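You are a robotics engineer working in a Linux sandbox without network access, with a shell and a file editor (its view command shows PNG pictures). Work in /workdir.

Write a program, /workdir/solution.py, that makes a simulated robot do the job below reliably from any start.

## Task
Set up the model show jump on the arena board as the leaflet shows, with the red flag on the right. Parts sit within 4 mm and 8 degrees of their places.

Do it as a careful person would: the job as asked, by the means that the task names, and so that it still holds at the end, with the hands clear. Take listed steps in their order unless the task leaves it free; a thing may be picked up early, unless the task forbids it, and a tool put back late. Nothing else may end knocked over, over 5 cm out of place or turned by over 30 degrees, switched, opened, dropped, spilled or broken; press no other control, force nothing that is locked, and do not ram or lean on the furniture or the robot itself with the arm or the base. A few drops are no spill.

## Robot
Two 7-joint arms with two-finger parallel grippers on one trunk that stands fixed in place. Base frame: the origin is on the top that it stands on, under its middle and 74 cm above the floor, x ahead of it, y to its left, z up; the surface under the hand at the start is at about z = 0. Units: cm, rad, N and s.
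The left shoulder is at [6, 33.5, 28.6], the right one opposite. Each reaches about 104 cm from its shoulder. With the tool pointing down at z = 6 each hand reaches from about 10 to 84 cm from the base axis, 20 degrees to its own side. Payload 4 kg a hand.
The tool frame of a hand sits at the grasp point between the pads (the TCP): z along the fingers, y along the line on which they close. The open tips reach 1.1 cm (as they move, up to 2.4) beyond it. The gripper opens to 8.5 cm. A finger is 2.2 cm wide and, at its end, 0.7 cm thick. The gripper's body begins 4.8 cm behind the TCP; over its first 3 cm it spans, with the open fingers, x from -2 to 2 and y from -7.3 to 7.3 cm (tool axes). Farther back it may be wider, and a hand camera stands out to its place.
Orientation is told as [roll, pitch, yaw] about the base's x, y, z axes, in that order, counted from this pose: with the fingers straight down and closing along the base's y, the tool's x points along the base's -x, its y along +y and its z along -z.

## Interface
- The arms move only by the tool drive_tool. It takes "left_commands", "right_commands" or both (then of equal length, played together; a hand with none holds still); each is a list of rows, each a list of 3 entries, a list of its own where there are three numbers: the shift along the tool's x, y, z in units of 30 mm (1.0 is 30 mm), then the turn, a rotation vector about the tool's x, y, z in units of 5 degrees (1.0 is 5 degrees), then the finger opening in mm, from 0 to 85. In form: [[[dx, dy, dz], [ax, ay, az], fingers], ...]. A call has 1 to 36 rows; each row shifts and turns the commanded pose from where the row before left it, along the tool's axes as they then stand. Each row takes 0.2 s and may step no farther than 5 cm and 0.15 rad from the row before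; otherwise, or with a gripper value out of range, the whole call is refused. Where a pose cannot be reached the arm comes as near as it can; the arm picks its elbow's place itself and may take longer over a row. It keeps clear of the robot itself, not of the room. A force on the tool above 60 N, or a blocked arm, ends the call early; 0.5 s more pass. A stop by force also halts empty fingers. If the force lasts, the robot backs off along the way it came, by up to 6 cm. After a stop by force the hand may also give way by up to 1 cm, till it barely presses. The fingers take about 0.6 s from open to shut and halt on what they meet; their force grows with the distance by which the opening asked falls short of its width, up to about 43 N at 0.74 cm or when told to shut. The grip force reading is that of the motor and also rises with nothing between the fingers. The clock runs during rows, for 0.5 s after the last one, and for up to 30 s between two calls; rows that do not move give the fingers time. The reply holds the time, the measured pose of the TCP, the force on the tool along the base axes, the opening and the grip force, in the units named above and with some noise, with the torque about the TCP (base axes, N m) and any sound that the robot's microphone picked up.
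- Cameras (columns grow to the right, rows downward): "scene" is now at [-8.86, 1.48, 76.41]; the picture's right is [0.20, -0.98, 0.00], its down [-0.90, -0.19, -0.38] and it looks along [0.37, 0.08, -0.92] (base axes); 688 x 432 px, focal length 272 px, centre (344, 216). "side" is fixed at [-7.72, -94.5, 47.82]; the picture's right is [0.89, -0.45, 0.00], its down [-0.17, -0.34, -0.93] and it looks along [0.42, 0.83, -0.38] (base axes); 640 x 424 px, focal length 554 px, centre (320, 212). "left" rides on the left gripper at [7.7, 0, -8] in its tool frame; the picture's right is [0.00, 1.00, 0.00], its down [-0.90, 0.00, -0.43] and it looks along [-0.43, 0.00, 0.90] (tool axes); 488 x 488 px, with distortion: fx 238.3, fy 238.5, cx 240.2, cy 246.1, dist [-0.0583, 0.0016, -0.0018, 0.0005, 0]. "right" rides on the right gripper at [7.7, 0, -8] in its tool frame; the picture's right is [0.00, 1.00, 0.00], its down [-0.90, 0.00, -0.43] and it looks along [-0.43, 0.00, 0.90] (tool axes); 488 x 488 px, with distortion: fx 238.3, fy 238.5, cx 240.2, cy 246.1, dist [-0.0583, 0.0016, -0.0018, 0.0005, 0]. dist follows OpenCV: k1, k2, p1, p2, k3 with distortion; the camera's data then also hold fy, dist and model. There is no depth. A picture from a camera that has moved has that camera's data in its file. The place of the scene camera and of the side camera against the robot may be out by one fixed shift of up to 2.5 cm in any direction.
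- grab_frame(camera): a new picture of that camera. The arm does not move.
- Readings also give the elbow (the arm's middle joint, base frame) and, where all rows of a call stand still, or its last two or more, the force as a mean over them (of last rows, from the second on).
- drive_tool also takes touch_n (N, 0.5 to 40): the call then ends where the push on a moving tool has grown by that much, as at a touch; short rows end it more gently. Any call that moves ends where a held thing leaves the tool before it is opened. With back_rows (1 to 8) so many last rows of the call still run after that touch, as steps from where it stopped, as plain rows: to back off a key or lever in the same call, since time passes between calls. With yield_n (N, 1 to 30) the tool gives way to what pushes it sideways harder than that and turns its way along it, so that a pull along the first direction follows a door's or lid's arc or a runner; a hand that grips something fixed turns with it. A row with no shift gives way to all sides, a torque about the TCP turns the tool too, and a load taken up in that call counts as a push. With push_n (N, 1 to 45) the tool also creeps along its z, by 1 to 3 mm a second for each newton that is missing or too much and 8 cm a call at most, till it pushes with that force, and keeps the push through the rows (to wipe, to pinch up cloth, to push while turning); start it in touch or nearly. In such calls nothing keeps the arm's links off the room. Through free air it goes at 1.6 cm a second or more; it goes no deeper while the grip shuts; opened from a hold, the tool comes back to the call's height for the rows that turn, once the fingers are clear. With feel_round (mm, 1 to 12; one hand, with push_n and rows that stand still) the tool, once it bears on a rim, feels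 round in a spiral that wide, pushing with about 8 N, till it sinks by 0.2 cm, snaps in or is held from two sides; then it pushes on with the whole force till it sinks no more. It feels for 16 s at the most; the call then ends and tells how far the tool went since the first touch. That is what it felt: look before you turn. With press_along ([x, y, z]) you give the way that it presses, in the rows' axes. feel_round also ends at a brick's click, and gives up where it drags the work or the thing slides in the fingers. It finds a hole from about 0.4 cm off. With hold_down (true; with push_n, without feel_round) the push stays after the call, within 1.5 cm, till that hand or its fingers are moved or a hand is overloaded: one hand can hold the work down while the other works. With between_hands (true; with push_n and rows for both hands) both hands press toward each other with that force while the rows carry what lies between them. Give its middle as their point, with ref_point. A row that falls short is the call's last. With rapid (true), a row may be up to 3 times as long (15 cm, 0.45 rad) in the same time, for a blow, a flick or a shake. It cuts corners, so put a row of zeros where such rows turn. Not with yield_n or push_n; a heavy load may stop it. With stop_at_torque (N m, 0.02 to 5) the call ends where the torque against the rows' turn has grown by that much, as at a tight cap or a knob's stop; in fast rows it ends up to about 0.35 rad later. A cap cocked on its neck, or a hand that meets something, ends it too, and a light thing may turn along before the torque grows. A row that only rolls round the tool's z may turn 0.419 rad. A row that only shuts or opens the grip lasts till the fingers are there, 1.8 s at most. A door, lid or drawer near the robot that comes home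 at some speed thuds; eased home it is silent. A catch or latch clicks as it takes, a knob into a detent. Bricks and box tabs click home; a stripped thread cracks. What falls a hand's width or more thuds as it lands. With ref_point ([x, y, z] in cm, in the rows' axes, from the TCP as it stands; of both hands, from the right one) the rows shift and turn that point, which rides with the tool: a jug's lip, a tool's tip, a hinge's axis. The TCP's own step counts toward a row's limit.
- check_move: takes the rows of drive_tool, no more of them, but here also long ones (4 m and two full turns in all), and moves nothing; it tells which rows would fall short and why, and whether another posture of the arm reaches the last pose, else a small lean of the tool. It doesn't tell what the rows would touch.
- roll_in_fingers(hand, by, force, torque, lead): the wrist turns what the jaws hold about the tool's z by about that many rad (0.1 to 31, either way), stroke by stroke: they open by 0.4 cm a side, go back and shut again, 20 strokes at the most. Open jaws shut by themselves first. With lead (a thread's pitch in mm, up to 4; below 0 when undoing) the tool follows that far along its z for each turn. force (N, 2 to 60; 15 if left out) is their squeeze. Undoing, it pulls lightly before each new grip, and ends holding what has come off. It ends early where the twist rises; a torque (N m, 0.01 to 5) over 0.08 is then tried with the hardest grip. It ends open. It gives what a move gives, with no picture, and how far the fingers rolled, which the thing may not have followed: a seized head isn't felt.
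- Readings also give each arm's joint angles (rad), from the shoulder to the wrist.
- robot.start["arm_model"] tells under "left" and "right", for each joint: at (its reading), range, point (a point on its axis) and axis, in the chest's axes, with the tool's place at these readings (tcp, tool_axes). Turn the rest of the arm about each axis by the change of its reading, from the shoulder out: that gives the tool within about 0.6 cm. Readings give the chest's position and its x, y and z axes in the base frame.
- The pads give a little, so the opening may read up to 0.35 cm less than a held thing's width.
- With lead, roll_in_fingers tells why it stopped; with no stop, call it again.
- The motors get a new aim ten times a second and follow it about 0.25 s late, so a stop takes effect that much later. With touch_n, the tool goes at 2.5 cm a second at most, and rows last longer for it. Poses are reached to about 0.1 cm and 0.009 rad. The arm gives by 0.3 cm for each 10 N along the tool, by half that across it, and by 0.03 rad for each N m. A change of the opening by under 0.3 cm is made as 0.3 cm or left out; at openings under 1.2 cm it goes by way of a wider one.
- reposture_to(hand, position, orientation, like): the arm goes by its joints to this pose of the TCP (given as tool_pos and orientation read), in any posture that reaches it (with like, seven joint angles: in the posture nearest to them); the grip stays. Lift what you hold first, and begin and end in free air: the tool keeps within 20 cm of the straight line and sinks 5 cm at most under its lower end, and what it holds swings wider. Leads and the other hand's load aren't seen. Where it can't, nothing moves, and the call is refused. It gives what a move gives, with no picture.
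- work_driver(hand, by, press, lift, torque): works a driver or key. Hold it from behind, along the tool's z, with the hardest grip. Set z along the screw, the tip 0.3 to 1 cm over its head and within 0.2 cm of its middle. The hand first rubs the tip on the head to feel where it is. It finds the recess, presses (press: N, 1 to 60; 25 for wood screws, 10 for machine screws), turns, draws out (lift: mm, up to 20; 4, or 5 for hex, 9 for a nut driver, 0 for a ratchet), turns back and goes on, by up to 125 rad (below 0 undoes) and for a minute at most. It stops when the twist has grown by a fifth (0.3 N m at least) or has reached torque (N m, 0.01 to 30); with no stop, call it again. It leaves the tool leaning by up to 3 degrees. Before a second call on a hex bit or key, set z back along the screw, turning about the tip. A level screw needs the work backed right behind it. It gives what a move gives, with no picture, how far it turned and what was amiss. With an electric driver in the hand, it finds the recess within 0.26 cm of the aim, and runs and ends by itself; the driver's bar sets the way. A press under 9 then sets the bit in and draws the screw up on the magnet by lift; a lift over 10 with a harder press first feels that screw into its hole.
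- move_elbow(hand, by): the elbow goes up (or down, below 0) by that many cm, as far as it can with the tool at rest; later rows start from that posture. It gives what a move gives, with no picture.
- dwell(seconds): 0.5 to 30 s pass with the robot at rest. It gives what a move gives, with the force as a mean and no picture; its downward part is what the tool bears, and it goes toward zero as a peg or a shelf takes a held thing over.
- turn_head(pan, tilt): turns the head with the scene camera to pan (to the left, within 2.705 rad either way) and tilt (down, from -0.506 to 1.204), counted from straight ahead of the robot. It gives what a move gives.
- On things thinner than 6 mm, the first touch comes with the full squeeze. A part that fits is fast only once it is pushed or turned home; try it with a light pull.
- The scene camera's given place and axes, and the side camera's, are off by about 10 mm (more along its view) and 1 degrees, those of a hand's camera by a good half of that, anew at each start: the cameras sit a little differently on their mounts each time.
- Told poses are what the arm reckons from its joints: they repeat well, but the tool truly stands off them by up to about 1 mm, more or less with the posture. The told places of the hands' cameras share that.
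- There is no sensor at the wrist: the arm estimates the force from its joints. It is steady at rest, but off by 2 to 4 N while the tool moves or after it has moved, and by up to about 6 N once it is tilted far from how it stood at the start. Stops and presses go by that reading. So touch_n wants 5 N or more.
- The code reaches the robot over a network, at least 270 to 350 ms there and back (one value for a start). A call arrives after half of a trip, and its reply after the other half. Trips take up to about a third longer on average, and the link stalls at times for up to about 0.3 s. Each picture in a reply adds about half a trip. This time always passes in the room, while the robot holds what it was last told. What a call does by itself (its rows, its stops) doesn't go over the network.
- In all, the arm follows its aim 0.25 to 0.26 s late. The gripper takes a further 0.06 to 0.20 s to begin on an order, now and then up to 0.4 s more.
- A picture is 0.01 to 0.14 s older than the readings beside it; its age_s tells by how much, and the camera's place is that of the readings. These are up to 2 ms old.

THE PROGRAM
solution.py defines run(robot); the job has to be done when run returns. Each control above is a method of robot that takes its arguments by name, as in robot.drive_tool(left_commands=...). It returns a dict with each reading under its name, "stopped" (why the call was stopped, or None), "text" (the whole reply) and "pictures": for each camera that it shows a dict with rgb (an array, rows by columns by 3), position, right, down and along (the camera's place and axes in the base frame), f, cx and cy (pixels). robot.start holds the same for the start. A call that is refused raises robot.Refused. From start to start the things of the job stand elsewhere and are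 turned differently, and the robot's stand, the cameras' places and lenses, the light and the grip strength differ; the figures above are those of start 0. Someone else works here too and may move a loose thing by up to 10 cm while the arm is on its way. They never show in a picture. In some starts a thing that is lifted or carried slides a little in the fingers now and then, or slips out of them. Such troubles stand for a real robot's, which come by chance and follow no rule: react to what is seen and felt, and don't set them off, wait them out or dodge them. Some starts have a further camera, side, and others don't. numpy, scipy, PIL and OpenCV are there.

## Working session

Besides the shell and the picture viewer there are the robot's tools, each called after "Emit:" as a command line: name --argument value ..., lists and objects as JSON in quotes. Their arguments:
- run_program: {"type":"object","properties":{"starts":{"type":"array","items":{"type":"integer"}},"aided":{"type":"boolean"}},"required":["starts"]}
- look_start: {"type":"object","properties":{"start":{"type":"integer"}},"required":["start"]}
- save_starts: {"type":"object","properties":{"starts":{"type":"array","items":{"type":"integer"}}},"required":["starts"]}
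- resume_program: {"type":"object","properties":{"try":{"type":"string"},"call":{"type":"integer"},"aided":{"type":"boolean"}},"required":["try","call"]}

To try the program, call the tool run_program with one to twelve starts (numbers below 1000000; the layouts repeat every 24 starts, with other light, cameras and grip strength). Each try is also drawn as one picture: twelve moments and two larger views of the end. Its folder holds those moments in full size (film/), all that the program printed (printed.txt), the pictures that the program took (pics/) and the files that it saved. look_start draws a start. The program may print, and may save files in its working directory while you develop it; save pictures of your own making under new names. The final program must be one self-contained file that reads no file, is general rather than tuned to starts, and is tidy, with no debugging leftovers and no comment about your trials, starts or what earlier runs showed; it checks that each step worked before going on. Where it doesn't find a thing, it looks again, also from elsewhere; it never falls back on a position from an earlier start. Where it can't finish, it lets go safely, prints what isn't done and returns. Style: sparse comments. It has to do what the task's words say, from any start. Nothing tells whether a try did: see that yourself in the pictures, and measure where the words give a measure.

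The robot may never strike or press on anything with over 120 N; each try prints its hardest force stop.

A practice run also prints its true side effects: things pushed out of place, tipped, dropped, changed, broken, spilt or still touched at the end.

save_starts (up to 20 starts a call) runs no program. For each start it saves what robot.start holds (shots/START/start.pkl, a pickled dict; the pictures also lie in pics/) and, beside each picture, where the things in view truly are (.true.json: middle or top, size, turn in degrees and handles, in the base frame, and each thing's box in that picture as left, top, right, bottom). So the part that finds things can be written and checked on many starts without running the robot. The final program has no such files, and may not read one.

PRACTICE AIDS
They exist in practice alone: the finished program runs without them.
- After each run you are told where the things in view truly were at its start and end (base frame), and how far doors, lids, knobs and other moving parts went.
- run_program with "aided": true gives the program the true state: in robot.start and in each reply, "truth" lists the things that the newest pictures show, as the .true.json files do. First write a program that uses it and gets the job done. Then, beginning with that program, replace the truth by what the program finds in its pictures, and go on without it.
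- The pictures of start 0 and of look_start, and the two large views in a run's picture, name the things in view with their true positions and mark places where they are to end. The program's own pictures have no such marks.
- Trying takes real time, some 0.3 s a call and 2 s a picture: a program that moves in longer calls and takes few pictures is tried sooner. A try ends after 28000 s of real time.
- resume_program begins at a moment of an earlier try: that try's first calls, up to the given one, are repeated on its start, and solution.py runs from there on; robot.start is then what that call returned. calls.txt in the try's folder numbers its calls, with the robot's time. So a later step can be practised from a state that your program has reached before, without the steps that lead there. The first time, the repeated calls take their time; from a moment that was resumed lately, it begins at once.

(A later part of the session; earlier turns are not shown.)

```bash
cd /workdir && cat src/70_plan.py src/55_tumble.py src/40_kinds.py
```

```text
# ---------------------------------------------------------------- choosing a grasp

TILTS = rad([0, 12, -12, 24, -24, 37, -37, 45, -45, 53, -53])
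BACK_OFF, TIP_CLEARANCE, DIRECT_LIMIT = 8.5, 0.25, 5.0


def backed_off(T, by=BACK_OFF):
    return T @ pose(-by * Z)


def grasps(kind, T):
    """Ways to take a thing that lies at T."""
    for g in kind.grips:
        across = T[:3, :3] @ g.across
        if abs(across[2]) > 0.4:
            continue
        for flip, tilt, back in itertools.product((1, -1), TILTS, (0, 0.35, 0.7)):
            y = flip * across
            z = spin(y * tilt) @ unit(y * y[2] - Z)
            tip = place(T, g.at) + (g.depth - back) * z
            tip[2] = max(tip[2], TIP_CLEARANCE + 1.1 * abs(np.sin(tilt)) + (g.width / 2 + 1.4) * abs(y[2]))
            if (tip - place(T, g.at)) @ z > -0.15:
                tool = pose(tip - tip_reach(g.width) * z, np.column_stack([np.cross(y, z), y, z]))
                yield SimpleNamespace(tool=tool, hold=inv(tool) @ T, width=g.width,
                                      cost=g.cost + 3 * abs(tilt) + 2 * back)


def stretch(kin, T):
    """The cost of reaching far; infinite where the wrist would be too near or too far."""
    wrist = np.linalg.norm(T[:3, 3] - kin.lengths[2] * T[:3, 2] - kin.shoulder)
    return 0.06 * max(wrist - 55, 0) if 24.6 < wrist < 71 else np.inf


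def reaching_back(kin, T):
    """The cost of reaching round behind the shoulder, which begins sooner on the trunk's side."""
    x, y, _ = T[:3, 3] - kin.lengths[2] * T[:3, 2] - kin.shoulder
    return 1.5 * max(abs(np.arctan2(y, x) - 0.3 * np.sign(kin.shoulder[1])) - 1.6, 0)


def hand_gap(space, poses, opening, width):
    """The room that the hand has along these poses, open, and at the first of them also shut."""
    fingers = swept(finger_solid(opening), poses) + finger_solid(width).at(poses[0])
    body = swept(HAND_BODY, poses)
    if lowest(fingers) < TIP_CLEARANCE - 0.05 or lowest(body) < 1 or (fingers + body).gap(space.column, 0) < 0:
        return -1.0
    return min(fingers.gap(space.things, 1), body.gap(space.things, 1.5) - 0.5)


def lift_poses(tool):
    """A thing leaves its seat straight up, then goes back the way the hand came."""
    return [shifted(tool, 2 * Z), shifted(backed_off(tool, 4), 2 * Z)]


def clears_own(kind, grasp, opening):
    """Whether the open hand slides on and off the thing without touching it."""
    hand = swept(hand_solid(opening), [pose(-by * Z) for by in (0, 1, 2, 3.5, 5)]) + finger_solid(grasp.width + 0.3)
    return hand.gap(kind.solid.at(grasp.hold), 0.1) >= 0.1


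def taking(space, kind, grasp):
    """The cost of taking a thing by a grasp and how wide to open for it, or None."""
    poses = [backed_off(grasp.tool, by) for by in (0, 1.5, 3.5, 6, BACK_OFF)]
    if swept(kind.solid.at(grasp.hold), lift_poses(grasp.tool)).gap(space.column, 0) < -0.6:
        return None
    for spare, extra in ((1.5, 0), (0.8, 1)):
        opening = grasp.width + spare
        gap = hand_gap(space, poses, opening, grasp.width) if clears_own(kind, grasp, opening) else -1.0
        if gap > 0.15 and hand_solid(opening).at(poses[-1]).gap(space.things, 1) >= 1:
            for _, cost in space.postures(np.array([poses[-1], poses[0], *lift_poses(grasp.tool), shifted(poses[-1], 8 * Z)])):
                return cost + extra + 2 * max(0.6 - gap, 0), opening
            return None


def within_grasp(spaces, kind, T):
    return any(stretch(space.kin, g.tool) < np.inf and taking(space, kind, g) for g in grasps(kind, T) for space in spaces)


def drags(spaces, kind, T, levels):
    """Ways to draw a thing to where it can be gripped: the space's number, the pose with the tips on it, and the shift."""
    def clear(space, path):
        return (hand_gap(space, path, 0, 0) > 0.15 and stretch(space.kin, path[0]) < np.inf
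                and any(True for _ in space.postures(np.array(path))))

    solid, touches = kind.solid.at(T), []
    top = solid.cast(solid.c[0] + 30 * Z, -Z[None])[1][0]
    for lean, yaw, i in itertools.product(rad([0, 25, -25, 45, -45]), rad(np.arange(0, 360, 30)), range(len(spaces))):
        R = spin(Z * yaw) @ spin(Y * lean) @ DOWN
        tool = pose(top - R @ [-1.1 * np.sign(R[2, 0]) * bool(lean), 0, tip_reach(0)], R)
        path = [backed_off(tool, by) for by in (0.3, 2, 4, 6, BACK_OFF)]
        if swept(hand_solid(0), path).gap(solid, 0) >= 0 and clear(spaces[i], path):
            touches.append((i, tool))
    around = spaces[0].things + spaces[0].fixtures
    lifted = shifted(T, 0.4 * Z)
    least = min(kind.solid.at(lifted).gap(around, 0.3), 0.3) - 0.15
    for length, yaw in itertools.product((3, 6, 9, 13) if touches else (), rad(np.arange(0, 360, 22.5))):
        shift = length * spin(Z * yaw) @ X
        if set(levels(top + shift)) <= set(levels(top)) and swept(kind.solid, line(lifted, shifted(lifted, shift), 1)).gap(around, 1) >= least:
            ways = (way for way in touches if clear(spaces[way[0]], line(way[1], shifted(way[1], shift), 1.5)
                                                    + [backed_off(shifted(way[1], shift), by) for by in (3, 6, BACK_OFF)]))
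            way = first(ways)
            if way and within_grasp(spaces, kind, shifted(T, shift + 0.1 * Z)):
                yield *way, shift


def hidden(kind, tool, hold, things):
    """The share of a held thing that others hide from the hand's camera."""
    return things.hides(place(tool, CAMERA_AT), place(tool @ hold, kind.shape.points[::3])).mean()


def setting(space, kind, grasp, goal, hover):
    """The cost of setting a thing down at a goal; the grasp tells its hold and the fingers' width."""
    tool = goal @ inv(grasp.hold)
    down = [shifted(tool, by * Z) for by in (0, 1.2, 2.5, 4.5, 7, hover + 2)]
    away = [backed_off(tool, by) for by in (1.5, 3.5, 6, BACK_OFF)]
    gap = hand_gap(space, down + away, grasp.width + 0.8, grasp.width)
    if gap > 0.12 and swept(kind.solid.at(grasp.hold), down).gap(space.column, 0) > -0.6:
        for _, cost in space.postures(np.array([down[-1], tool, away[-1], shifted(tool, 15 * Z), shifted(away[-1], 7 * Z)])):
            return cost + 2 * max(0.25 - gap, 0) + 2 * max(hidden(kind, shifted(tool, 0.5 * Z), grasp.hold, space.things) - 0.3, 0)
    return np.inf


def best_plan(arms, things, goals, space_for, reluctance, limit=np.inf):
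    """The cheapest way to bring one of the things to one of the goals with one arm."""
    options = []
    for thing, arm in itertools.product(things, arms):
        for grasp in grasps(thing.kind, thing.T):
            taken_at = grasp.cost + stretch(arm.kin, grasp.tool) + reluctance(arm, grasp.tool, thing)
            for goal, S in itertools.product(goals if taken_at < limit else [], thing.kind.alike):
                tool = goal.T @ S @ inv(grasp.hold)
                cost = taken_at + goal.cost + stretch(arm.kin, tool) + 0.01 * apart(tool, grasp.tool)
                if tool[2, 2] < -0.55 and cost < limit:
                    options.append((cost + reluctance(arm, tool), arm, thing, grasp, goal, S))
    best, taken = None, {}
    for cost, arm, thing, grasp, goal, S in sorted(options, key=lambda option: option[0]):
        if cost >= limit:
            break
        space = space_for(arm, thing)
        if id(grasp) not in taken:
            taken[id(grasp)] = taking(space, thing.kind, grasp)
        if not taken[id(grasp)]:
            continue
        cost += taken[id(grasp)][0]
        cost += setting(space, thing.kind, grasp, goal.T @ S, goal.hover) if cost < limit else 0
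        cost += goal.onward() if cost < limit and goal.onward else 0
        if cost < limit:
            limit = cost
            best = SimpleNamespace(arm=arm, thing=thing, grasp=grasp, opening=taken[id(grasp)][1],
                                   goal=goal, turn=S, cost=cost, board=None)
    return best


# ---------------------------------------------------------------- things that have fallen and may lie anyhow

def jolted(kind, T, moves):
    """A pose after each move: a shift, and a turn about the thing's middle."""
    R, middle = Rotation.from_rotvec(moves[:, 3:]).as_matrix(), place(T, kind.middle)
    poses = np.tile(np.eye(4), (len(moves), 1, 1))
    poses[:, :3, :3], poses[:, :3, 3] = R @ T[:3, :3], R @ (T[:3, 3] - middle) + middle + moves[:, :3]
    return poses


def propped(kind, T, eye):
    """Poses that lie along the same line as T when seen from the eye."""
    sight = unit(eye - place(T, kind.middle))
    normal = unit(np.cross(sight, T[:3, kind.long]))
    moves = [np.append(near * sight, turn * normal) for near in np.arange(-1.2, 9, 1.2) for turn in rad(np.arange(0, 360, 12))]
    return jolted(kind, T, np.array(moves))


def joint_merit(views, kind, poses):
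    sunk = -(poses[:, 2, :3] @ kind.corners.T + poses[:, 2, 3:]).min(1)
    merits = sum(merit(view, kind, poses) for view in views)
    return merits - np.abs(merits) * np.maximum(sunk - 0.5, 0)


def tumble(views, kind, T):
    """Moves a pose every way until its colours fit all the views best."""
    rng = np.random.default_rng(0)
    for spread in (1.2, 1.2, 0.8, 0.8, 0.6, 0.5, 0.4, 0.3, 0.2, 0.15):
        moves = rng.normal(0, spread, (60, 6)) * (rng.random((60, 6)) < 0.6) / np.repeat([1, max(kind.radius, 3)], 3)
        poses = np.append(jolted(kind, T, moves), [T], 0)
        T = poses[joint_merit(views, kind, poses).argmax()]
    return T


def rested(kind, T):
    """A pose tipped about the thing's middle onto its nearest rest; a pole is only rolled."""
    turn = Rotation.align_vectors([Z], [T[:3, :3] @ kind.nearest_rest(T)[2]])[0].as_rotvec()
    if kind in POLE.values():
        turn = -np.arctan2(T[2, 1], T[2, 2]) * T[:3, 0]
    return jolted(kind, T, np.append(np.zeros(3), turn)[None])[0]


def settle_jointly(views, kind, T, blocks, level=False):
    sigma = np.array([0.5] * 3 + [0.002 if level else 0.5 / max(kind.radius, 4)] * 2 + [0.5 / max(kind.radius, 4)])
    for reaches in ([5, 4, 3, 2.5], [2.5, 2, 1.5, 1.5]):
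        fit = fit_edges([(view, kind.shape, view.robot + blocks) for view in views],
                        lambda x: [inv(view.T) @ jolted(kind, T, x[None])[0] for view in views], sigma, reaches)
        T = jolted(kind, T, fit.x[None])[0]
    return rested(kind, T) if kind in POLE.values() else T, np.array(fit.score)


def triangulate(views, kind, guess, eye, blocks):
    """A thing's pose from several views and a guess as seen from the eye, its edges' fit in each, and its lead."""
    def costs():
        poses = [T for T, _ in fits]
        sunk = [max(-0.25 - lowest(kind.solid.at(T)), 0) for T in poses]
        _, clear, right = sum(np.array(agreement(view, kind, np.array(poses))) for view in views)
        match = 0.3 * np.array([edges.sum() for _, edges in fits]) + 0.5 * len(views) * right / np.maximum(clear, 1)
        return sum(misfits(view, kind, poses, view.clear) for view in views) + sunk - match

    poses = np.concatenate([propped(kind, T, eye) for T in [guess] + rivals(kind, guess, True)])
    starts = best_unlike(kind, poses, joint_merit(views, kind, poses), 6, 2.0)
    poses = np.array([tumble(views, kind, T) for T in starts])
    poses = best_unlike(kind, poses, joint_merit(views, kind, poses), 4, 0.6)
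    fits = [settle_jointly(views, kind, T, blocks) for T in [guess, *poses]]
    best = fits[costs().argmin()][0]
    rolls = [best @ flat(0, 0, 0, rad(turn)) for turn in (30, -30)] if kind in STANDARD.values() else []
    fits += [settle_jointly(views, kind, T, blocks) for T in rolls or rivals(kind, rested(kind, best), True)]
    fits.append(settle_jointly(views, kind, rested(kind, fits[costs().argmin()][0]), blocks, True))
    cost = costs()
    cost[-1] -= 0.15
    T, edges = fits[cost.argmin()]
    return T, edges, lead_of(kind, [T for T, _ in fits], cost)


# ---------------------------------------------------------------- the things of the job

BOARD_TOP, SOCKET_FLOOR, RECESS_FLOOR, RACK_FLOOR, CRADLE_FLOOR = 1.8, 0.6, 1.3, 0.5, 1.2
SOCKET_X, SOCKET_Y, PLANTER_X, PLANTER_Y = 13.5, {'short': 0.0, 'tall': 6.2}, 5.0, -5.5
SHOULDER, POST_TOP = {'short': 7.5, 'tall': 10.5}, {'short': 12.2, 'tall': 16.2}
POLE_ON_CUP, FLAG_DEPTH = 0.9, 1.4
COLOURS = ('red', 'green', 'blue', 'white', 'black', 'board', 'bench', 'wood', 'other')
QUARTERS = [flat(0, 0, 0, k * np.pi / 2) for k in range(4)]
UPRIGHT, OVERTURNED = [np.eye(3)], [spin(X * np.pi)]
ON_PENNANT = [spin(Y * rad(68))]
ON_FACE, ON_END = ([spin(axis * s * np.pi / 2) for s in (1, -1)] for axis in (X, Y))


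def grip(at, across, width, depth, cost=0.0):
    """Pads on both sides of a point; the tips pass it by depth."""
    return SimpleNamespace(at=np.array(at, float), across=across, width=width, depth=depth, cost=cost)


class Kind:
    """A sort of thing. Marks are coloured patches to spot it by; alike are the turns that leave it the same."""

    def __init__(self, name, shape, coats, step, marks=(), rests=UPRIGHT, grips=(), alike=QUARTERS[:1],
                 levels=(), bulk=None, hollows=()):
        self.name, self.shape, self.coats, self.marks, self.hollows = name, shape, coats, marks, hollows
        self.rests, self.grips, self.alike, self.levels = rests, grips, alike, list(levels)
        self.solid = shape.solid if bulk is None else bulk
        self.corners = self.solid.corners().reshape(-1, 3)
        self.middle = (self.corners.min(0) + self.corners.max(0)) / 2
        self.foot = self.corners[self.corners[:, 2] < self.corners[:, 2].min() + 0.01]
        self.radius = np.linalg.norm(self.corners - self.middle, axis=1).max()
        self.long = np.ptp(self.corners, axis=0).argmax()
        self.paint(coats[0][1], step)

    def paint(self, body, step):
        """Points on the first coat's surface with their outward areas and colours; later coats cover earlier."""
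        points, areas = [], []
        for c, R, h in zip(body.c, body.R, body.h):
            counts = np.ceil(2 * h / step).astype(int)
            for axis, side in itertools.product(range(3), (1, -1)):
                spans = [[side] if k == axis else (2 * np.arange(n) + 1) / n - 1 for k, n in enumerate(counts)]
                face = np.array(list(itertools.product(*spans))) * h @ R.T + c
                points.append(face)
                areas.append(np.tile(side * R[:, axis] * 4 * h.prod() / h[axis] / len(face), (len(face), 1)))
        points, areas = np.vstack(points), np.vstack(areas)
        bare = ~body.holds(points + 0.02 * unit(areas))
        if len(self.rests) == 1 and not self.grips:
            bare &= unit(areas)[:, 2] > 0.3
        self.points, self.areas = points[bare].astype('f'), areas[bare].astype('f')
        self.colours = self.colour_of(self.points)

    def colour_of(self, points):
        colours = np.full(len(points), COLOURS.index(self.coats[0][0]))
        for colour, solid in self.coats[1:]:
            colours[solid.grown(0.01).holds(points)] = COLOURS.index(colour)
        return colours

    def nearest_rest(self, T):
        return max((R @ S[:3, :3] for R in self.rests for S in self.alike), key=lambda R: R[2] @ T[2, :3])

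    def resting(self, R, level):
        """Its pose when turned by R and lying on a level, with its middle over the origin."""
        return pose(np.append(-(R @ self.middle)[:2], level - (self.corners @ R[2]).min()), R)


def make_board():
    sockets = [(s * SOCKET_X, y, 0) for s in (1, -1) for y in SOCKET_Y.values()]
    lines = [outline(33, 18, BOARD_TOP), outline(18.16, 2.36, BOARD_TOP)]
    lines += [outline(2.09, 2.09, BOARD_TOP) + at for at in sockets]
    lines += [outline(6.16, 2.36, BOARD_TOP) + (s * PLANTER_X, PLANTER_Y, 0) for s in (1, -1)]
    solid = box(33, 18, (0, BOARD_TOP))
    return Kind('board', Shape(solid, 0.45, box(1, 1, (0.5, 1)), np.vstack(lines)),
                [('bench', box(39, 24, (0, BOARD_TOP))), ('board', solid)], 3.0)


def make_leaflet():
    upright = pose(R=spin(X * rad(60)))
    sheet = box(42.3, (0, 30.3), (-0.3, 0)).at(upright)
    shape = Shape(sheet, 1.0, box(1, 1, 0.1).at(pose(sheet.c[0], sheet.R[0])), place(upright, outline(42.3, (0, 30.3), 0)))
    return Kind('leaflet', shape, [('white', sheet)], 10.0, bulk=sheet + box(42.3, (0, 17), (0, 0.5)))


def make_wall():
    solid = box(18, 2.2, (0, 5))
    grips = [grip((x, 0, 3.4), Y, 2.2, 0.9, 0.12 * abs(x)) for x in (0, 3, -3, 6, -6)]
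    grips += [grip((x, 0, 2.5), Z, 5.0, 0.8, 1 + 0.1 * abs(x)) for x in (0, 4, -4, 7, -7)]
    shape = Shape(solid, 0.4, lines=outline(18, 2.2, 4.8))
    return Kind('wall', shape, [('red', solid), ('white', box(19, 3, (4.7, 6)))], 0.75,
                [('white', (0, 0, 5)), ('red', (0, 0, 2.5))], UPRIGHT + ON_FACE[:1] + ON_END[:1] + OVERTURNED,
                grips, QUARTERS[::2])


def make_planter():
    solid = box(6.04, 2.22, (0, 2.1))
    grips = [grip((0, 0, 1.3), X, 6.0, 0.5)] + [grip((x, 0, 1.3), Y, 2.2, 0.5, 0.3 + 0.5 * abs(x)) for x in (0, 2, -2)]
    return Kind('planter', Shape(solid, 0.25), [('green', solid), ('other', box(5.6, 1.8, (1.9, 3.1)))], 0.6,
                [('green', (0, 0, 1.3))], UPRIGHT + ON_FACE[:1] + ON_END[:1] + OVERTURNED,
                grips, QUARTERS[::2], bulk=solid + box(5.6, 1.8, (2, 3.1)))


def make_standard(size, colour):
    shoulder, top = SHOULDER[size], POST_TOP[size]
    solid = box(2, 2, (0, shoulder - 0.03)) + box(1.4, 1.4, (shoulder - 0.5, top - 0.2))
    panel = np.array([(1, -0.55, 2.35), (1, 0.55, 2.35), (1, 0.55, shoulder - 1.03), (1, -0.55, shoulder - 1.03)])
    lines = np.vstack([place(T, np.stack([panel, np.roll(panel, -1, 0)], 1)) for T in QUARTERS])
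    panels = join([box(2.1, 1.1, (2.35, shoulder - 1)).at(T) for T in QUARTERS[:2]])
    shown = box(2, 2, (1.2, shoulder)) + box(1.4, 1.4, (shoulder - 0.5, top - 0.1))
    grips = [grip((0, 0, top - 1.9), axis, 1.4, 1.1) for axis in (X, Y)]
    grips += [grip((0, 0, z), axis, 2.0, 0.7, cost) for axis in (X, Y) for z, cost in ((shoulder - 1.6, 1.0), (1.5, 2.5))]
    return Kind(size + ' standard', Shape(solid, 0.25, lines=lines), [('white', shown), (colour, panels)], 0.66,
                [(colour, (0, 0, shoulder / 2 + 0.7))], UPRIGHT + ON_FACE[:1], grips, QUARTERS, [RACK_FLOOR],
                bulk=solid + box(1.2, 1.2, (top - 1, top)))


def make_cup():
    sleeve = [box((0.775, 1.09), 2.18, (0, 1.6)).at(T) for T in QUARTERS]
    cradle = [box((1, 3.2), (s * 0.7, s * 0.93), (0, 1.35)) for s in (1, -1)] + [box((1, 3.2), 1.86, (0, 0.3))]
    bulk = box(2.18, 2.18, (0, 1.6)) + box((1, 3.2), 1.86, (0, 1.35))
    return Kind('cup', Shape(join(sleeve + cradle), 0.2), [('black', bulk)], 0.45, [('black', (1.0, 0, 0.8))],
                UPRIGHT + ON_FACE + ON_END + OVERTURNED,
                [grip((1.055, 0, 0.8), X, 4.29, 0.55), grip((0, 0, 0.8), Y, 2.18, 0.55, 0.2), grip((0, 0, 0.8), Z, 1.6, 0.55, 2)],
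                bulk=bulk, hollows=[box(1.7, 1.7, (0.02, 1.58)), box((1, 3.18), 1.5, (0.2, 1.33))])


def make_pole(colour):
    core = box(24.5, 0.84, 0.84)
    rings = [[(x, 0.6 * np.cos(a), 0.6 * np.sin(a)), (x, 0.6 * np.cos(a + 0.4), 0.6 * np.sin(a + 0.4))]
             for x in np.arange(8) * 3.5 - 12.25 for a in np.arange(0, 6.2, 0.4)]
    stripes = join([box(3.5, 2, 2).at(flat(x, 0)) for x in (-7, 0, 7)])
    round_ = drum(0.56, 24.5).at(pose(R=ON_END[0]))
    shape = Shape(round_, 0.4, box(1, 0.1, 0.1), rings, [((-12.25, 0, 0), (12.25, 0, 0), 0.6)])
    grips = [grip((x, 0, 0), Y, 1.2, 0.75, 0.3 * abs(x)) for x in (0, 2.5, -2.5, 5, -5, 8, -8, 11.3, -11.3)]
    return Kind(colour + ' pole', shape, [(colour, core), ('white', stripes)], 0.7,
                [(colour, (3.5, 0, 0)), (colour, (10.5, 0, 0))], UPRIGHT, grips, QUARTERS[::2], [CRADLE_FLOOR],
                bulk=box(24.5, 1.2, 1.2))


def make_flag(colour):
    cap = box(2.08, 2.08, (0, 1.69))
    hems = np.array([[(0.2, 0, 5.98), (3.0, 0, 4.88)], [(0.2, 0, 3.85), (3.0, 0, 4.88)]])
    cloth = [box((0, x), 0.18, (3.78 + 0.37 * x, 6.06 - 0.39 * x)) for x in (0.6, 1.2, 1.8, 2.4)]
    cloth += [beam(*(hem - inward * Z), 0.26, 0.19) for hem, inward in zip(hems, (0.14, -0.14))]
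    solid = join([cap, box(0.28, 0.28, (1, 6))] + cloth)
    shape = Shape(solid, 0.2, cap, np.vstack([hems + 0.1 * Y, hems - 0.1 * Y]), [((0, 0, 1.7), (0, 0, 3.8), 0.19)])
    bulk = join([cap, box(0.4, 0.4, (1, 6)), box((0, 1.5), 0.2, (3.7, 6)), box((1.5, 3), 0.2, (4.3, 5.5))])
    return Kind(colour + ' flag', shape, [(colour, solid)], 0.55, [(colour, (0.2, 0, 1.8))], UPRIGHT + ON_FACE + ON_END[1:] + ON_PENNANT,
                [grip((0, 0, 0.9), Y, 2.09, 0.6), grip((0, 0, 0.9), X, 2.09, 0.6, 0.5)], bulk=bulk)


BOARD, LEAFLET = make_board(), make_leaflet()
WALL, PLANTER, CUP = make_wall(), make_planter(), make_cup()
STANDARD = {'short': make_standard('short', 'red'), 'tall': make_standard('tall', 'blue')}
POLE = {'short': make_pole('red'), 'tall': make_pole('blue')}
FLAG = {1: make_flag('red'), -1: make_flag('white')}
KIT = {WALL: 1, PLANTER: 2, STANDARD['short']: 2, STANDARD['tall']: 2, CUP: 4,
       POLE['short']: 1, POLE['tall']: 1, FLAG[1]: 1, FLAG[-1]: 1}
```

```bash
cd /workdir && cat src/50_spot.py
```

```text
# ---------------------------------------------------------------- spotting things by colour and shape

def ramp(x, low, high):
    return np.clip((x - low) / (high - low), 0, 1)


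def colour_maps(view, board=None):
    """How well each pixel fits each of COLOURS, judged against the bench's wood."""
    log = np.log(cv2.GaussianBlur(view.rgb, (0, 0), 0.6) + 4)
    u, v, light = log[..., 0] - log[..., 1], log[..., 2] - log[..., 1], log[..., 1]
    wood = (u > 0.08) & (u < 0.42) & (v < -0.2) & (light > 4)
    if not wood.any():
        return np.zeros(wood.shape + (len(COLOURS),), np.float32)
    bench = wood if board is None else wood & ~silhouette(view, board)
    bench = bench if bench.sum() > 2000 else wood
    bench = bench & (v - u < np.percentile((v - u)[bench], 15) + 0.35)
    u, v = u - np.median(u[bench]), v - np.median(v[bench])
    near = [cv2.blur(cv2.blur(a.astype(np.float32), (61, 61)), (61, 61)) for a in (light * wood, wood)]
    light = light - (near[0] + 0.02 * np.median(light[wood])) / (near[1] + 0.02)
    grey = v - u
    red = ramp(u + 0.3 * v, 0.09, 0.19) * ramp(u, -0.02, 0.08)
    green = ramp(-u - v, 0.06, 0.2) * ramp(-u, 0.08, 0.18) * ramp(-light, 0, 0.2)
    blue = ramp(grey - 0.3 * light, 0.58, 0.76) * ramp(v, 0.3, 0.45)
    pale = ramp(grey + 0.25 * np.maximum(light, 0), 0.22, 0.36)
    white = pale * ramp(light, -0.5, -0.2)
    black = ramp(0.4 * ramp(grey, 0.1, 0.4) - light, 0.5, 0.8) * (1 - red) * (1 - green) * (1 - ramp(grey, 0.6, 0.8))
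    wood = (1 - red) * (1 - green) * (1 - pale) * (1 - black)
    board = ramp(-cv2.GaussianBlur(u + 0.25 * v, (0, 0), 1.2), 0.015, 0.04)
    return np.dstack([red, green, blue, white, black, wood * board, wood * (1 - board), wood, 1 - wood]).astype('f')


def silhouette(view, solid):
    mask = np.zeros(view.size[::-1], np.uint8)
    lines = place(inv(view.T), box_lines(solid)).reshape(-1, 12, 2, 3)
    t = np.linspace(0, 1, 12)[:, None, None, None]
    points = (lines[:, :, 0] * (1 - t) + lines[:, :, 1] * t).transpose(1, 0, 2, 3).reshape(len(lines), -1, 3)
    for p, uv in zip(points, view.pixels(points)):
        if (p[:, 2] > 0.5).sum() > 2:
            cv2.fillConvexPoly(mask, cv2.convexHull(np.rint(uv[p[:, 2] > 0.5]).astype(np.int32)), 1)
    return mask > 0


def agreement(view, kind, poses, colour=None):
    """For each pose, the pixels that the thing would fill, those in clear view and those of the right colour."""
    chosen = slice(None) if colour is None else kind.colours == colour
    M = (inv(view.T) @ np.reshape(poses, (-1, 4, 4))).astype('f')
    turn = M[:, :3, :3].transpose(0, 2, 1)
    p = kind.points[chosen] @ turn + M[:, None, :3, 3]
    facing = -(kind.areas[chosen] @ turn * p).sum(2)
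    grazing = 0.15 * np.linalg.norm(kind.areas[chosen], axis=1) * p[..., 2]
    area = facing * (facing > grazing) * view.f[0] ** 2 / np.maximum(p[..., 2], 3) ** 3
    uv = view.pixels(p)
    u, v = np.rint(np.clip(uv, 0, view.size - 1)).astype(int).transpose(2, 0, 1)
    clear = area * (view.inside(uv) & view.clear[v, u] & (p[..., 2] > 3))
    return area.sum(1), clear.sum(1), (clear * view.colours[v, u, kind.colours[chosen]]).sum(1)


def colour_share(view, kind, T, blocks):
    """The share of a thing's unhidden surface that has its colours; with little surface it nears a doubtful 0.22."""
    points = place(T, kind.points + 0.03 * unit(kind.areas))
    uv = view.project(points)
    area = np.maximum((unit(view.eye - points) * (kind.areas @ T[:3, :3].T)).sum(1), 0)
    area *= view.inside(uv) & ~blocks.hides(view.eye, points)
    u, v = np.rint(np.clip(uv, 0, view.size - 1)).astype(int).T
    return (area @ view.colours[v, u, kind.colours] + 0.22 * 3) / (area.sum() + 3)


def merit(view, kind, poses):
    batches = [agreement(view, kind, poses[i:i + 1500]) for i in range(0, len(poses), 1500)]
    whole, clear, right = np.concatenate(batches, 1)
    return right - 0.45 * clear


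def turned(poses, centres, moves):
    """Each pose after each level move (dx, dy, turn about its centre)."""
    R = turns(Z, moves[:, 2])
    T = np.tile(np.eye(4), (len(poses), len(moves), 1, 1))
    T[..., :3, :3] = R @ poses[:, None, :3, :3]
    T[..., :3, 3] = np.einsum('mij,nj->nmi', R, poses[:, :3, 3] - centres) + centres[:, None] + moves * [1, 1, 0]
    return T


def best_unlike(kind, poses, merits, count, by):
    chosen = []
    for T in poses[np.argsort(-merits)[:300]]:
        if len(chosen) < count and all(unlike(kind, T, other, by) for other in chosen):
            chosen.append(T)
    return np.array(chosen)


def climb(view, kind, poses, keep, steps):
    """Slides and turns the best few unlike poses until their colours fit best."""
    poses = best_unlike(kind, poses, merit(view, kind, poses), keep, 1.5 * steps[0])
    moves = np.array(list(itertools.product((0, -1, 1), repeat=3))) * [1, 1, 1.3 / max(kind.radius, 4)]
    for step in steps:
        tried = turned(poses, poses[:, :3, :3] @ kind.middle + poses[:, :3, 3], moves * step)
        merits = merit(view, kind, tried.reshape(-1, 4, 4)).reshape(len(poses), -1)
        poses = tried[np.arange(len(poses)), merits.argmax(1)]
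    return poses, merits.max(1)


def unlike(kind, A, B, by):
    """Whether two poses put some corner of the thing farther apart than by."""
    corners = place(A, kind.corners)
    return all(np.abs(corners - place(B @ S, kind.corners)).max() > by for S in kind.alike)


def settle(view, kind, T, blocks, slack=1.0, lean=0.004, rise=0.1):
    """Fits a thing that rests near T to the picture's edges; gives its pose and how well it fits."""
    middle = place(T, kind.middle)
    scale = view.f[0] / np.linalg.norm(middle - view.eye)

    def moved(x):
        return pose(middle) @ nudge(x) @ pose(-middle) @ T

    sigma = [slack, slack, rise + 10 * lean, lean, lean, 1.5 * slack / max(kind.radius, 4)]
    reaches = np.maximum(np.array([0.7, 0.45, 0.3, 0.15, 0, 0]) * min(slack * scale, 14), [2.5, 2.5, 2, 2, 1.5, 1.5])
    fit = fit_edges([(view, kind.shape, blocks)], lambda x: [inv(view.T) @ moved(x)], sigma, reaches)
    return moved(fit.x), fit.score[0]


def misfits(view, kind, poses, clear):
    """How badly each pose explains the picture, if faces that look one way, each hollow and its ground have one shade.

    Where a pose puts flowers, any shades will do, at a fixed cost.
    """
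    uv = view.project(np.vstack([place(T, kind.corners) for T in poses]))
    low, high = np.clip(uv.min(0) - 4, 0, view.size - 9), np.clip(uv.max(0) + 4, 8, view.size - 1)
    step = max(np.sqrt((high - low).prod()) / (56 if kind.radius < 4 else 90), 0.4)
    grid = np.stack(np.meshgrid(*(np.arange(a, b, step) for a, b in zip(low, high))), -1)
    ways, faces = view.rays(grid), []
    for T in poses:
        rays = place(inv(T), view.eye), ways @ T[:3, :3]
        hit, points, normals = (kind.solid if kind is PLANTER else kind.shape.solid).cast(*rays)
        face = hit * (1 + np.abs(normals).argmax(1) + 3 * kind.colour_of(points))
        for i, hollow in enumerate(kind.hollows):
            face[hollow.holds(points)] = -1 - 2 * i
            face[hollow.cast(*rays)[0] & ~hit] = -2 - 2 * i
        faces.append(face.reshape(grid.shape[:2]))
    used = cv2.dilate(np.any(faces, 0).astype(np.uint8), np.ones((2 * int(2.5 / step) + 1,) * 2)) > 0
    used &= view.sample(clear.astype('f'), grid) > 0.99
    if used.sum() < 40:
        return np.zeros(len(poses))
    shades, errors = np.log(view.sample(view.tone, grid)[used] + 10), []
    for face in faces:
        A = np.column_stack([cv2.GaussianBlur((face == i).astype('f'), (0, 0), 0.9 / step)[used] for i in np.union1d(face, [0])])
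        A = np.column_stack([A, A[:, :1] * (grid[used] - low) / (high - low)])
        rest = shades - A @ np.linalg.lstsq(A, shades, rcond=1e-3)[0]
        error = np.sqrt((rest ** 2).sum(1) + 0.001)
        errors.append(np.where(face[used] > 3 * COLOURS.index('other'), 0.25, error).mean())
    return np.log(errors) * min(np.sqrt(used.sum() / 900) * step, 1.5)


def differs(A, B):
    return angle(A, B) > 0.8 or apart(A, B) > 3.5


def lead_of(kind, poses, costs):
    """By how much the cheapest pose beats those that really differ from it."""
    best = poses[costs.argmin()]
    others = [cost for cost, T in zip(costs, poses) if all(differs(T, best @ S) for S in kind.alike)]
    return min(min(others, default=np.inf) - costs.min(), 1.0)


def best_fit(view, kind, poses, blocks, slack, fallen, known=None):
    """The best of some rough poses and their rivals once settled, its edges' fit, and its lead over the rivals.

    The lead that a known thing has from earlier pictures counts for the poses that agree with it.
    """
    def costs():
        earlier = [known.lead * differs(T, known.T) if known else 0 for T, _ in fits]
        sunk = [max(-0.25 - view.slop - lowest(kind.solid.at(T)), 0) for T, _ in fits]
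        return misfits(view, kind, [T for T, _ in fits], view.clear) + earlier + sunk

    lean = 0.03 if fallen and (known is None or known.rough) else 0.004
    fits = [settle(view, kind, T, blocks, slack, lean) for T in poses]
    fits += [settle(view, kind, T, blocks, 0.3, lean) for T in rivals(kind, fits[costs().argmin()][0], fallen)]
    cost = costs()
    T, edges = fits[cost.argmin()]
    return T, edges, lead_of(kind, [T for T, _ in fits], cost)


def looks_right(view, kind, T, shown, edges=0.0):
    """Whether that share of the thing is in clear view with its colours in place; well-fitting edges excuse shade."""
    (whole,), (clear,), (right,) = agreement(view, kind, T)
    needed = np.interp(edges, (0.55, 0.8), (0.66, 0.28))
    if clear < max(shown * whole, 25) or right < needed * clear:
        return False
    parts = [agreement(view, kind, T, colour) for colour in set(kind.colours)]
    return all(good[0] > min(needed, 0.4) * seen[0] - 3 - 0.01 * clear for _, seen, good in parts)


def level_poses(xs, ys, yaws):
    moves = np.array(list(itertools.product(xs, ys, yaws)), float)
    return turned(np.eye(4)[None], np.zeros((1, 3)), moves)[0]


def bench_grid(step, reach=90):
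    span = np.arange(-reach, reach + 1, step)
    grid = np.array(list(itertools.product(span, span, [0.0])))
    return grid[(np.linalg.norm(grid, axis=1) < reach) & (grid[:, 0] > -30)]


def colour_at(view, points, colour):
    """A colour's fit at points; 0 where they are out of clear view."""
    p = place(inv(view.T), points)
    uv = view.pixels(p)
    u, v = np.moveaxis(np.rint(np.clip(uv, 0, view.size - 1)).astype(int), -1, 0)
    clear = view.inside(uv) & view.clear[v, u] & (p[..., 2] > 3)
    return clear if colour is None else clear * view.colours[v, u, COLOURS.index(colour)]


def find_board(view, blocks, rise=0.1, near=None):
    """The board, anywhere or near a pose; rise is the doubt about the camera's height."""
    grid = bench_grid(2.5, 70)
    grid = grid[colour_at(view, grid + BOARD_TOP * Z, 'board') > 0.3]
    if near is not None:
        grid = grid[np.linalg.norm(grid - near[:3, 3], axis=1) < 13]
    poses = [] if near is None else [near]
    if len(grid):
        tried = np.concatenate([pose(p) @ level_poses([0], [0], rad(np.arange(0, 180, 10))) for p in grid])
        tried, merits = climb(view, BOARD, tried, 3, (1.5, 1.5, 0.8, 0.5))
        poses += list(tried[merits > 0.7 * merits.max()])
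    fits = [settle(view, BOARD, T @ S, blocks, 1.5, 0.004 + 0.008 * rise, rise) for T in poses for S in QUARTERS[::2]]
    T, score = max(fits, key=lambda fit: fit[1], default=(None, 0))
    return T if score > 0.5 else None


def fit_mount(views, boards, known=None):
    """How a camera sits off its told pose, and the board's pose, from the board as each view shows it."""
    start = flat(*boards[-1][:2, 3], 0, heading(boards[-1])) if known is None else known
    sigma = np.array([1.0] * 3 + [0.015] * 3 + ([2, 2, 0.03, 0.05] if known is None else [1e-3] * 4))
    corners = BOARD.corners[1::2]

    def poses(x):
        return [inv(view.told @ nudge(x)) @ start @ flat(*x[6:]) for view in views]

    def miss(x):
        off = [place(M, corners) - place(inv(view.T) @ T, corners) for M, view, T in zip(poses(x), views, boards)]
        return np.append(np.ravel(off) / 0.1, x / sigma)

    x = least_squares(miss, np.zeros(10), loss='soft_l1', x_scale=sigma).x
    sights = [(view, BOARD.shape, view.robot) for view in views]
    fit = fit_edges(sights, lambda more: poses(x + more), sigma, [4, 3, 2, 2, 1.5])
    x = x + fit.x
    for view in views:
        view.T = view.told @ nudge(x)
    board = start @ flat(*x[6:])
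    return nudge(x), flat(*board[:2, 3], 0, heading(board))


def border_counts(view, poses, outer, inner, beyond=()):
    """For each pose, how many pairs of points have wood at the outer and none at the inner or beyond."""
    counts = []
    for batch in np.array_split(poses, len(poses) // 3000 + 1):
        a, b, *more = (p @ batch[:, :3, :3].transpose(0, 2, 1) + batch[:, None, :3, 3] for p in (outer, inner, *beyond))
        strays = sum(colour_at(view, p, 'wood') for p in [b] + more)
        counts.append((colour_at(view, a, 'wood') * colour_at(view, b, 'other') - strays).sum(1))
    return np.concatenate(counts)


def find_house(view, near=None):
    """The house wall runs along the bench's far edge."""
    poses = level_poses([0], np.arange(30, 110, 1.0), [0])
    poses = np.concatenate([flat(0, 0, 0, rad(turn)) @ poses for turn in range(-170, -9)])
    if near is not None:
        poses = poses[np.linalg.norm(poses[:, :3, 3] - near[:3, 3], axis=1) < 8]
    line = np.outer(np.arange(-110, 111, 2.5), X)
    counts = border_counts(view, poses, line - 1.5 * Y, line + 1.5 * Y, [line + 6 * Y, line + 12 * Y])
    return poses[counts.argmax()] if counts.max() > 6 else None


def find_leaflet(view, house, blocks, near=None):
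    poses = house @ level_poses(np.arange(-80, 80, 1.5), np.arange(-42, -13, 1.5), rad(np.arange(-30, 31, 3)))
    if near is not None:
        poses = poses[np.linalg.norm(poses[:, :3, 3] - near[:3, 3], axis=1) < 10]
    up = LEAFLET.solid.R[0, :, 1]
    foot = np.outer(np.arange(-20, 21, 2.5), X)
    sides = [(s * 21.15 * X + t * up, s * 1.5 * X) for s in (1, -1) for t in np.arange(1, 14, 1.5)]
    outer = np.vstack([foot - 2 * Y] + [p + out for p, out in sides])
    inner = np.vstack([foot + 1.2 * up] + [p - out for p, out in sides])
    counts = border_counts(view, poses, outer, inner)
    rough = [settle(view, LEAFLET, T, blocks, 2.5)[0] for T in best_unlike(LEAFLET, poses, counts, 6, 3)]
    fits = [settle(view, LEAFLET, T, blocks, 1.0) for T in rough]
    T, score = max(fits, key=lambda fit: fit[1] + 0.2 * (fit is fits[0]))
    return T if counts.max() > 8 and score > 0.45 else None


def spot_parts(view, kinds, levels, allowed, blocks, fallen=()):
    """Parts that account for coloured patches in clear view, as (kind, pose, lead), the largest first."""
    found = []
    for colour in sorted({colour for kind in kinds for colour, _ in kind.marks}):
        mask = (view.colours[..., COLOURS.index(colour)] > 0.5) & view.clear
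        _, _, stats, centres = cv2.connectedComponentsWithStats(mask.astype(np.uint8))
        for area, centre in zip(stats[1:, cv2.CC_STAT_AREA], centres[1:]):
            ground = view.on_level(centre, 2.0)[0]
            size = area * (np.linalg.norm(ground - view.eye) / view.f[0]) ** 2
            if area < 4 or not 0.25 < size < 400 or not allowed(ground):
                continue
            for kind in kinds:
                poses = patch_poses(view, kind, colour, centre, levels(ground), kind in fallen)
                if not len(poses):
                    continue
                whole = agreement(view, kind, poses, COLOURS.index(colour))[0]
                poses = poses[(area < 1.8 * whole + 10) & (area > 0.03 * whole)]
                if len(poses):
                    keep = 10 if kind in fallen else 4
                    poses, merits = climb(view, kind, poses, keep, (1.4, 1.4, 0.7, 0.7, 0.35))
                    if kind in fallen and kind.radius > 4:
                        poses = np.concatenate([poses, propped(kind, poses[merits.argmax()], view.eye)])
                        poses, merits = climb(view, kind, poses, 6, (0.7, 0.7, 0.35))
                    if looks_right(view, kind, poses[merits.argmax()], 0.4, 0.7):
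                        found.append((merits.max(), kind, poses[merits > 0.7 * merits.max()]))
    parts = []
    for _, kind, poses in sorted(found, key=lambda f: -f[0]):
        shown = 0.8 if kind.radius < 4 else 0.45
        poses = [T for T in poses if looks_right(view, kind, T, shown, 0.7)]
        if poses:
            T, edges, lead = best_fit(view, kind, poses, blocks, 0.7, kind in fallen)
            free, busy = clutter(view, kind, T)
            sharp = edges > 0.72 and agreement(view, kind, T)[1][0] > 300
            distinct = sharp or (busy < 0.7 if kind.radius > 4 else free > 0.6 and busy < 0.16)
            if edges > 0.4 and distinct and looks_right(view, kind, T, shown, edges):
                parts.append((kind, T, lead))
                view.clear &= ~silhouette(view, kind.solid.at(T).grown(0.25))
    return parts


def clutter(view, kind, T):
    """The share of a ring round a thing that is in clear view, and the share of that which isn't bare wood."""
    solid = kind.solid.at(T)
    ring = silhouette(view, solid.grown(1.3)) & ~silhouette(view, solid.grown(0.5))
    clear = ring & view.clear
    return clear.sum() / max(ring.sum(), 1), view.colours[clear, COLOURS.index('other')].sum() / max(clear.sum(), 1)


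def rivals(kind, T, fallen):
    """Poses that fill nearly the same outline."""
    if kind in POLE.values():
        return [T @ pose(x * X) for x in (-7, 7)]
    if kind in STANDARD.values() and T[2, 2] > 0.9:
        return [T @ flat(0, 0, 0, turn) for turn in rad([30, -30])]
    pivot = pose(kind.middle * np.eye(3)[kind.long])
    pivot[2, 3] = kind.shape.solid.corners()[..., 2].max() / 2
    poses = [T]
    for R in Rotation.create_group('O').as_matrix():
        F = T @ pivot @ pose(R=R) @ inv(pivot)
        rests = any(rest[2] @ F[2, :3] > 0.9 for rest in (kind.rests if fallen else UPRIGHT))
        if abs(R[kind.long, kind.long]) > 0.9 and rests and all(angle(F, other @ S) > 0.1 for other in poses for S in kind.alike):
            poses.append(shifted(F, (lowest(kind.solid.at(T)) - lowest(kind.solid.at(F))) * Z))
    return poses[1:]


def patch_poses(view, kind, colour, pixel, levels, fallen):
    """Poses that would put one of a kind's marks at a pixel."""
    poses = [np.zeros((0, 4, 4))]
    yaws = np.arange(0, 2 * np.pi, min(0.39, 1.4 / kind.radius))
    for mark in (np.array(at, float) for c, at in kind.marks if c == colour):
        for R, level in itertools.product(kind.rests if fallen else UPRIGHT,
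                                          levels + kind.levels if fallen else kind.levels or levels):
            T = kind.resting(R, level)
            at = place(T, mark)
            T = shifted(T, view.on_level(pixel, at[2])[0] - at)
            poses.append(turned(T[None], place(T, mark)[None], np.outer(yaws, Z))[0])
    return np.concatenate(poses)
```

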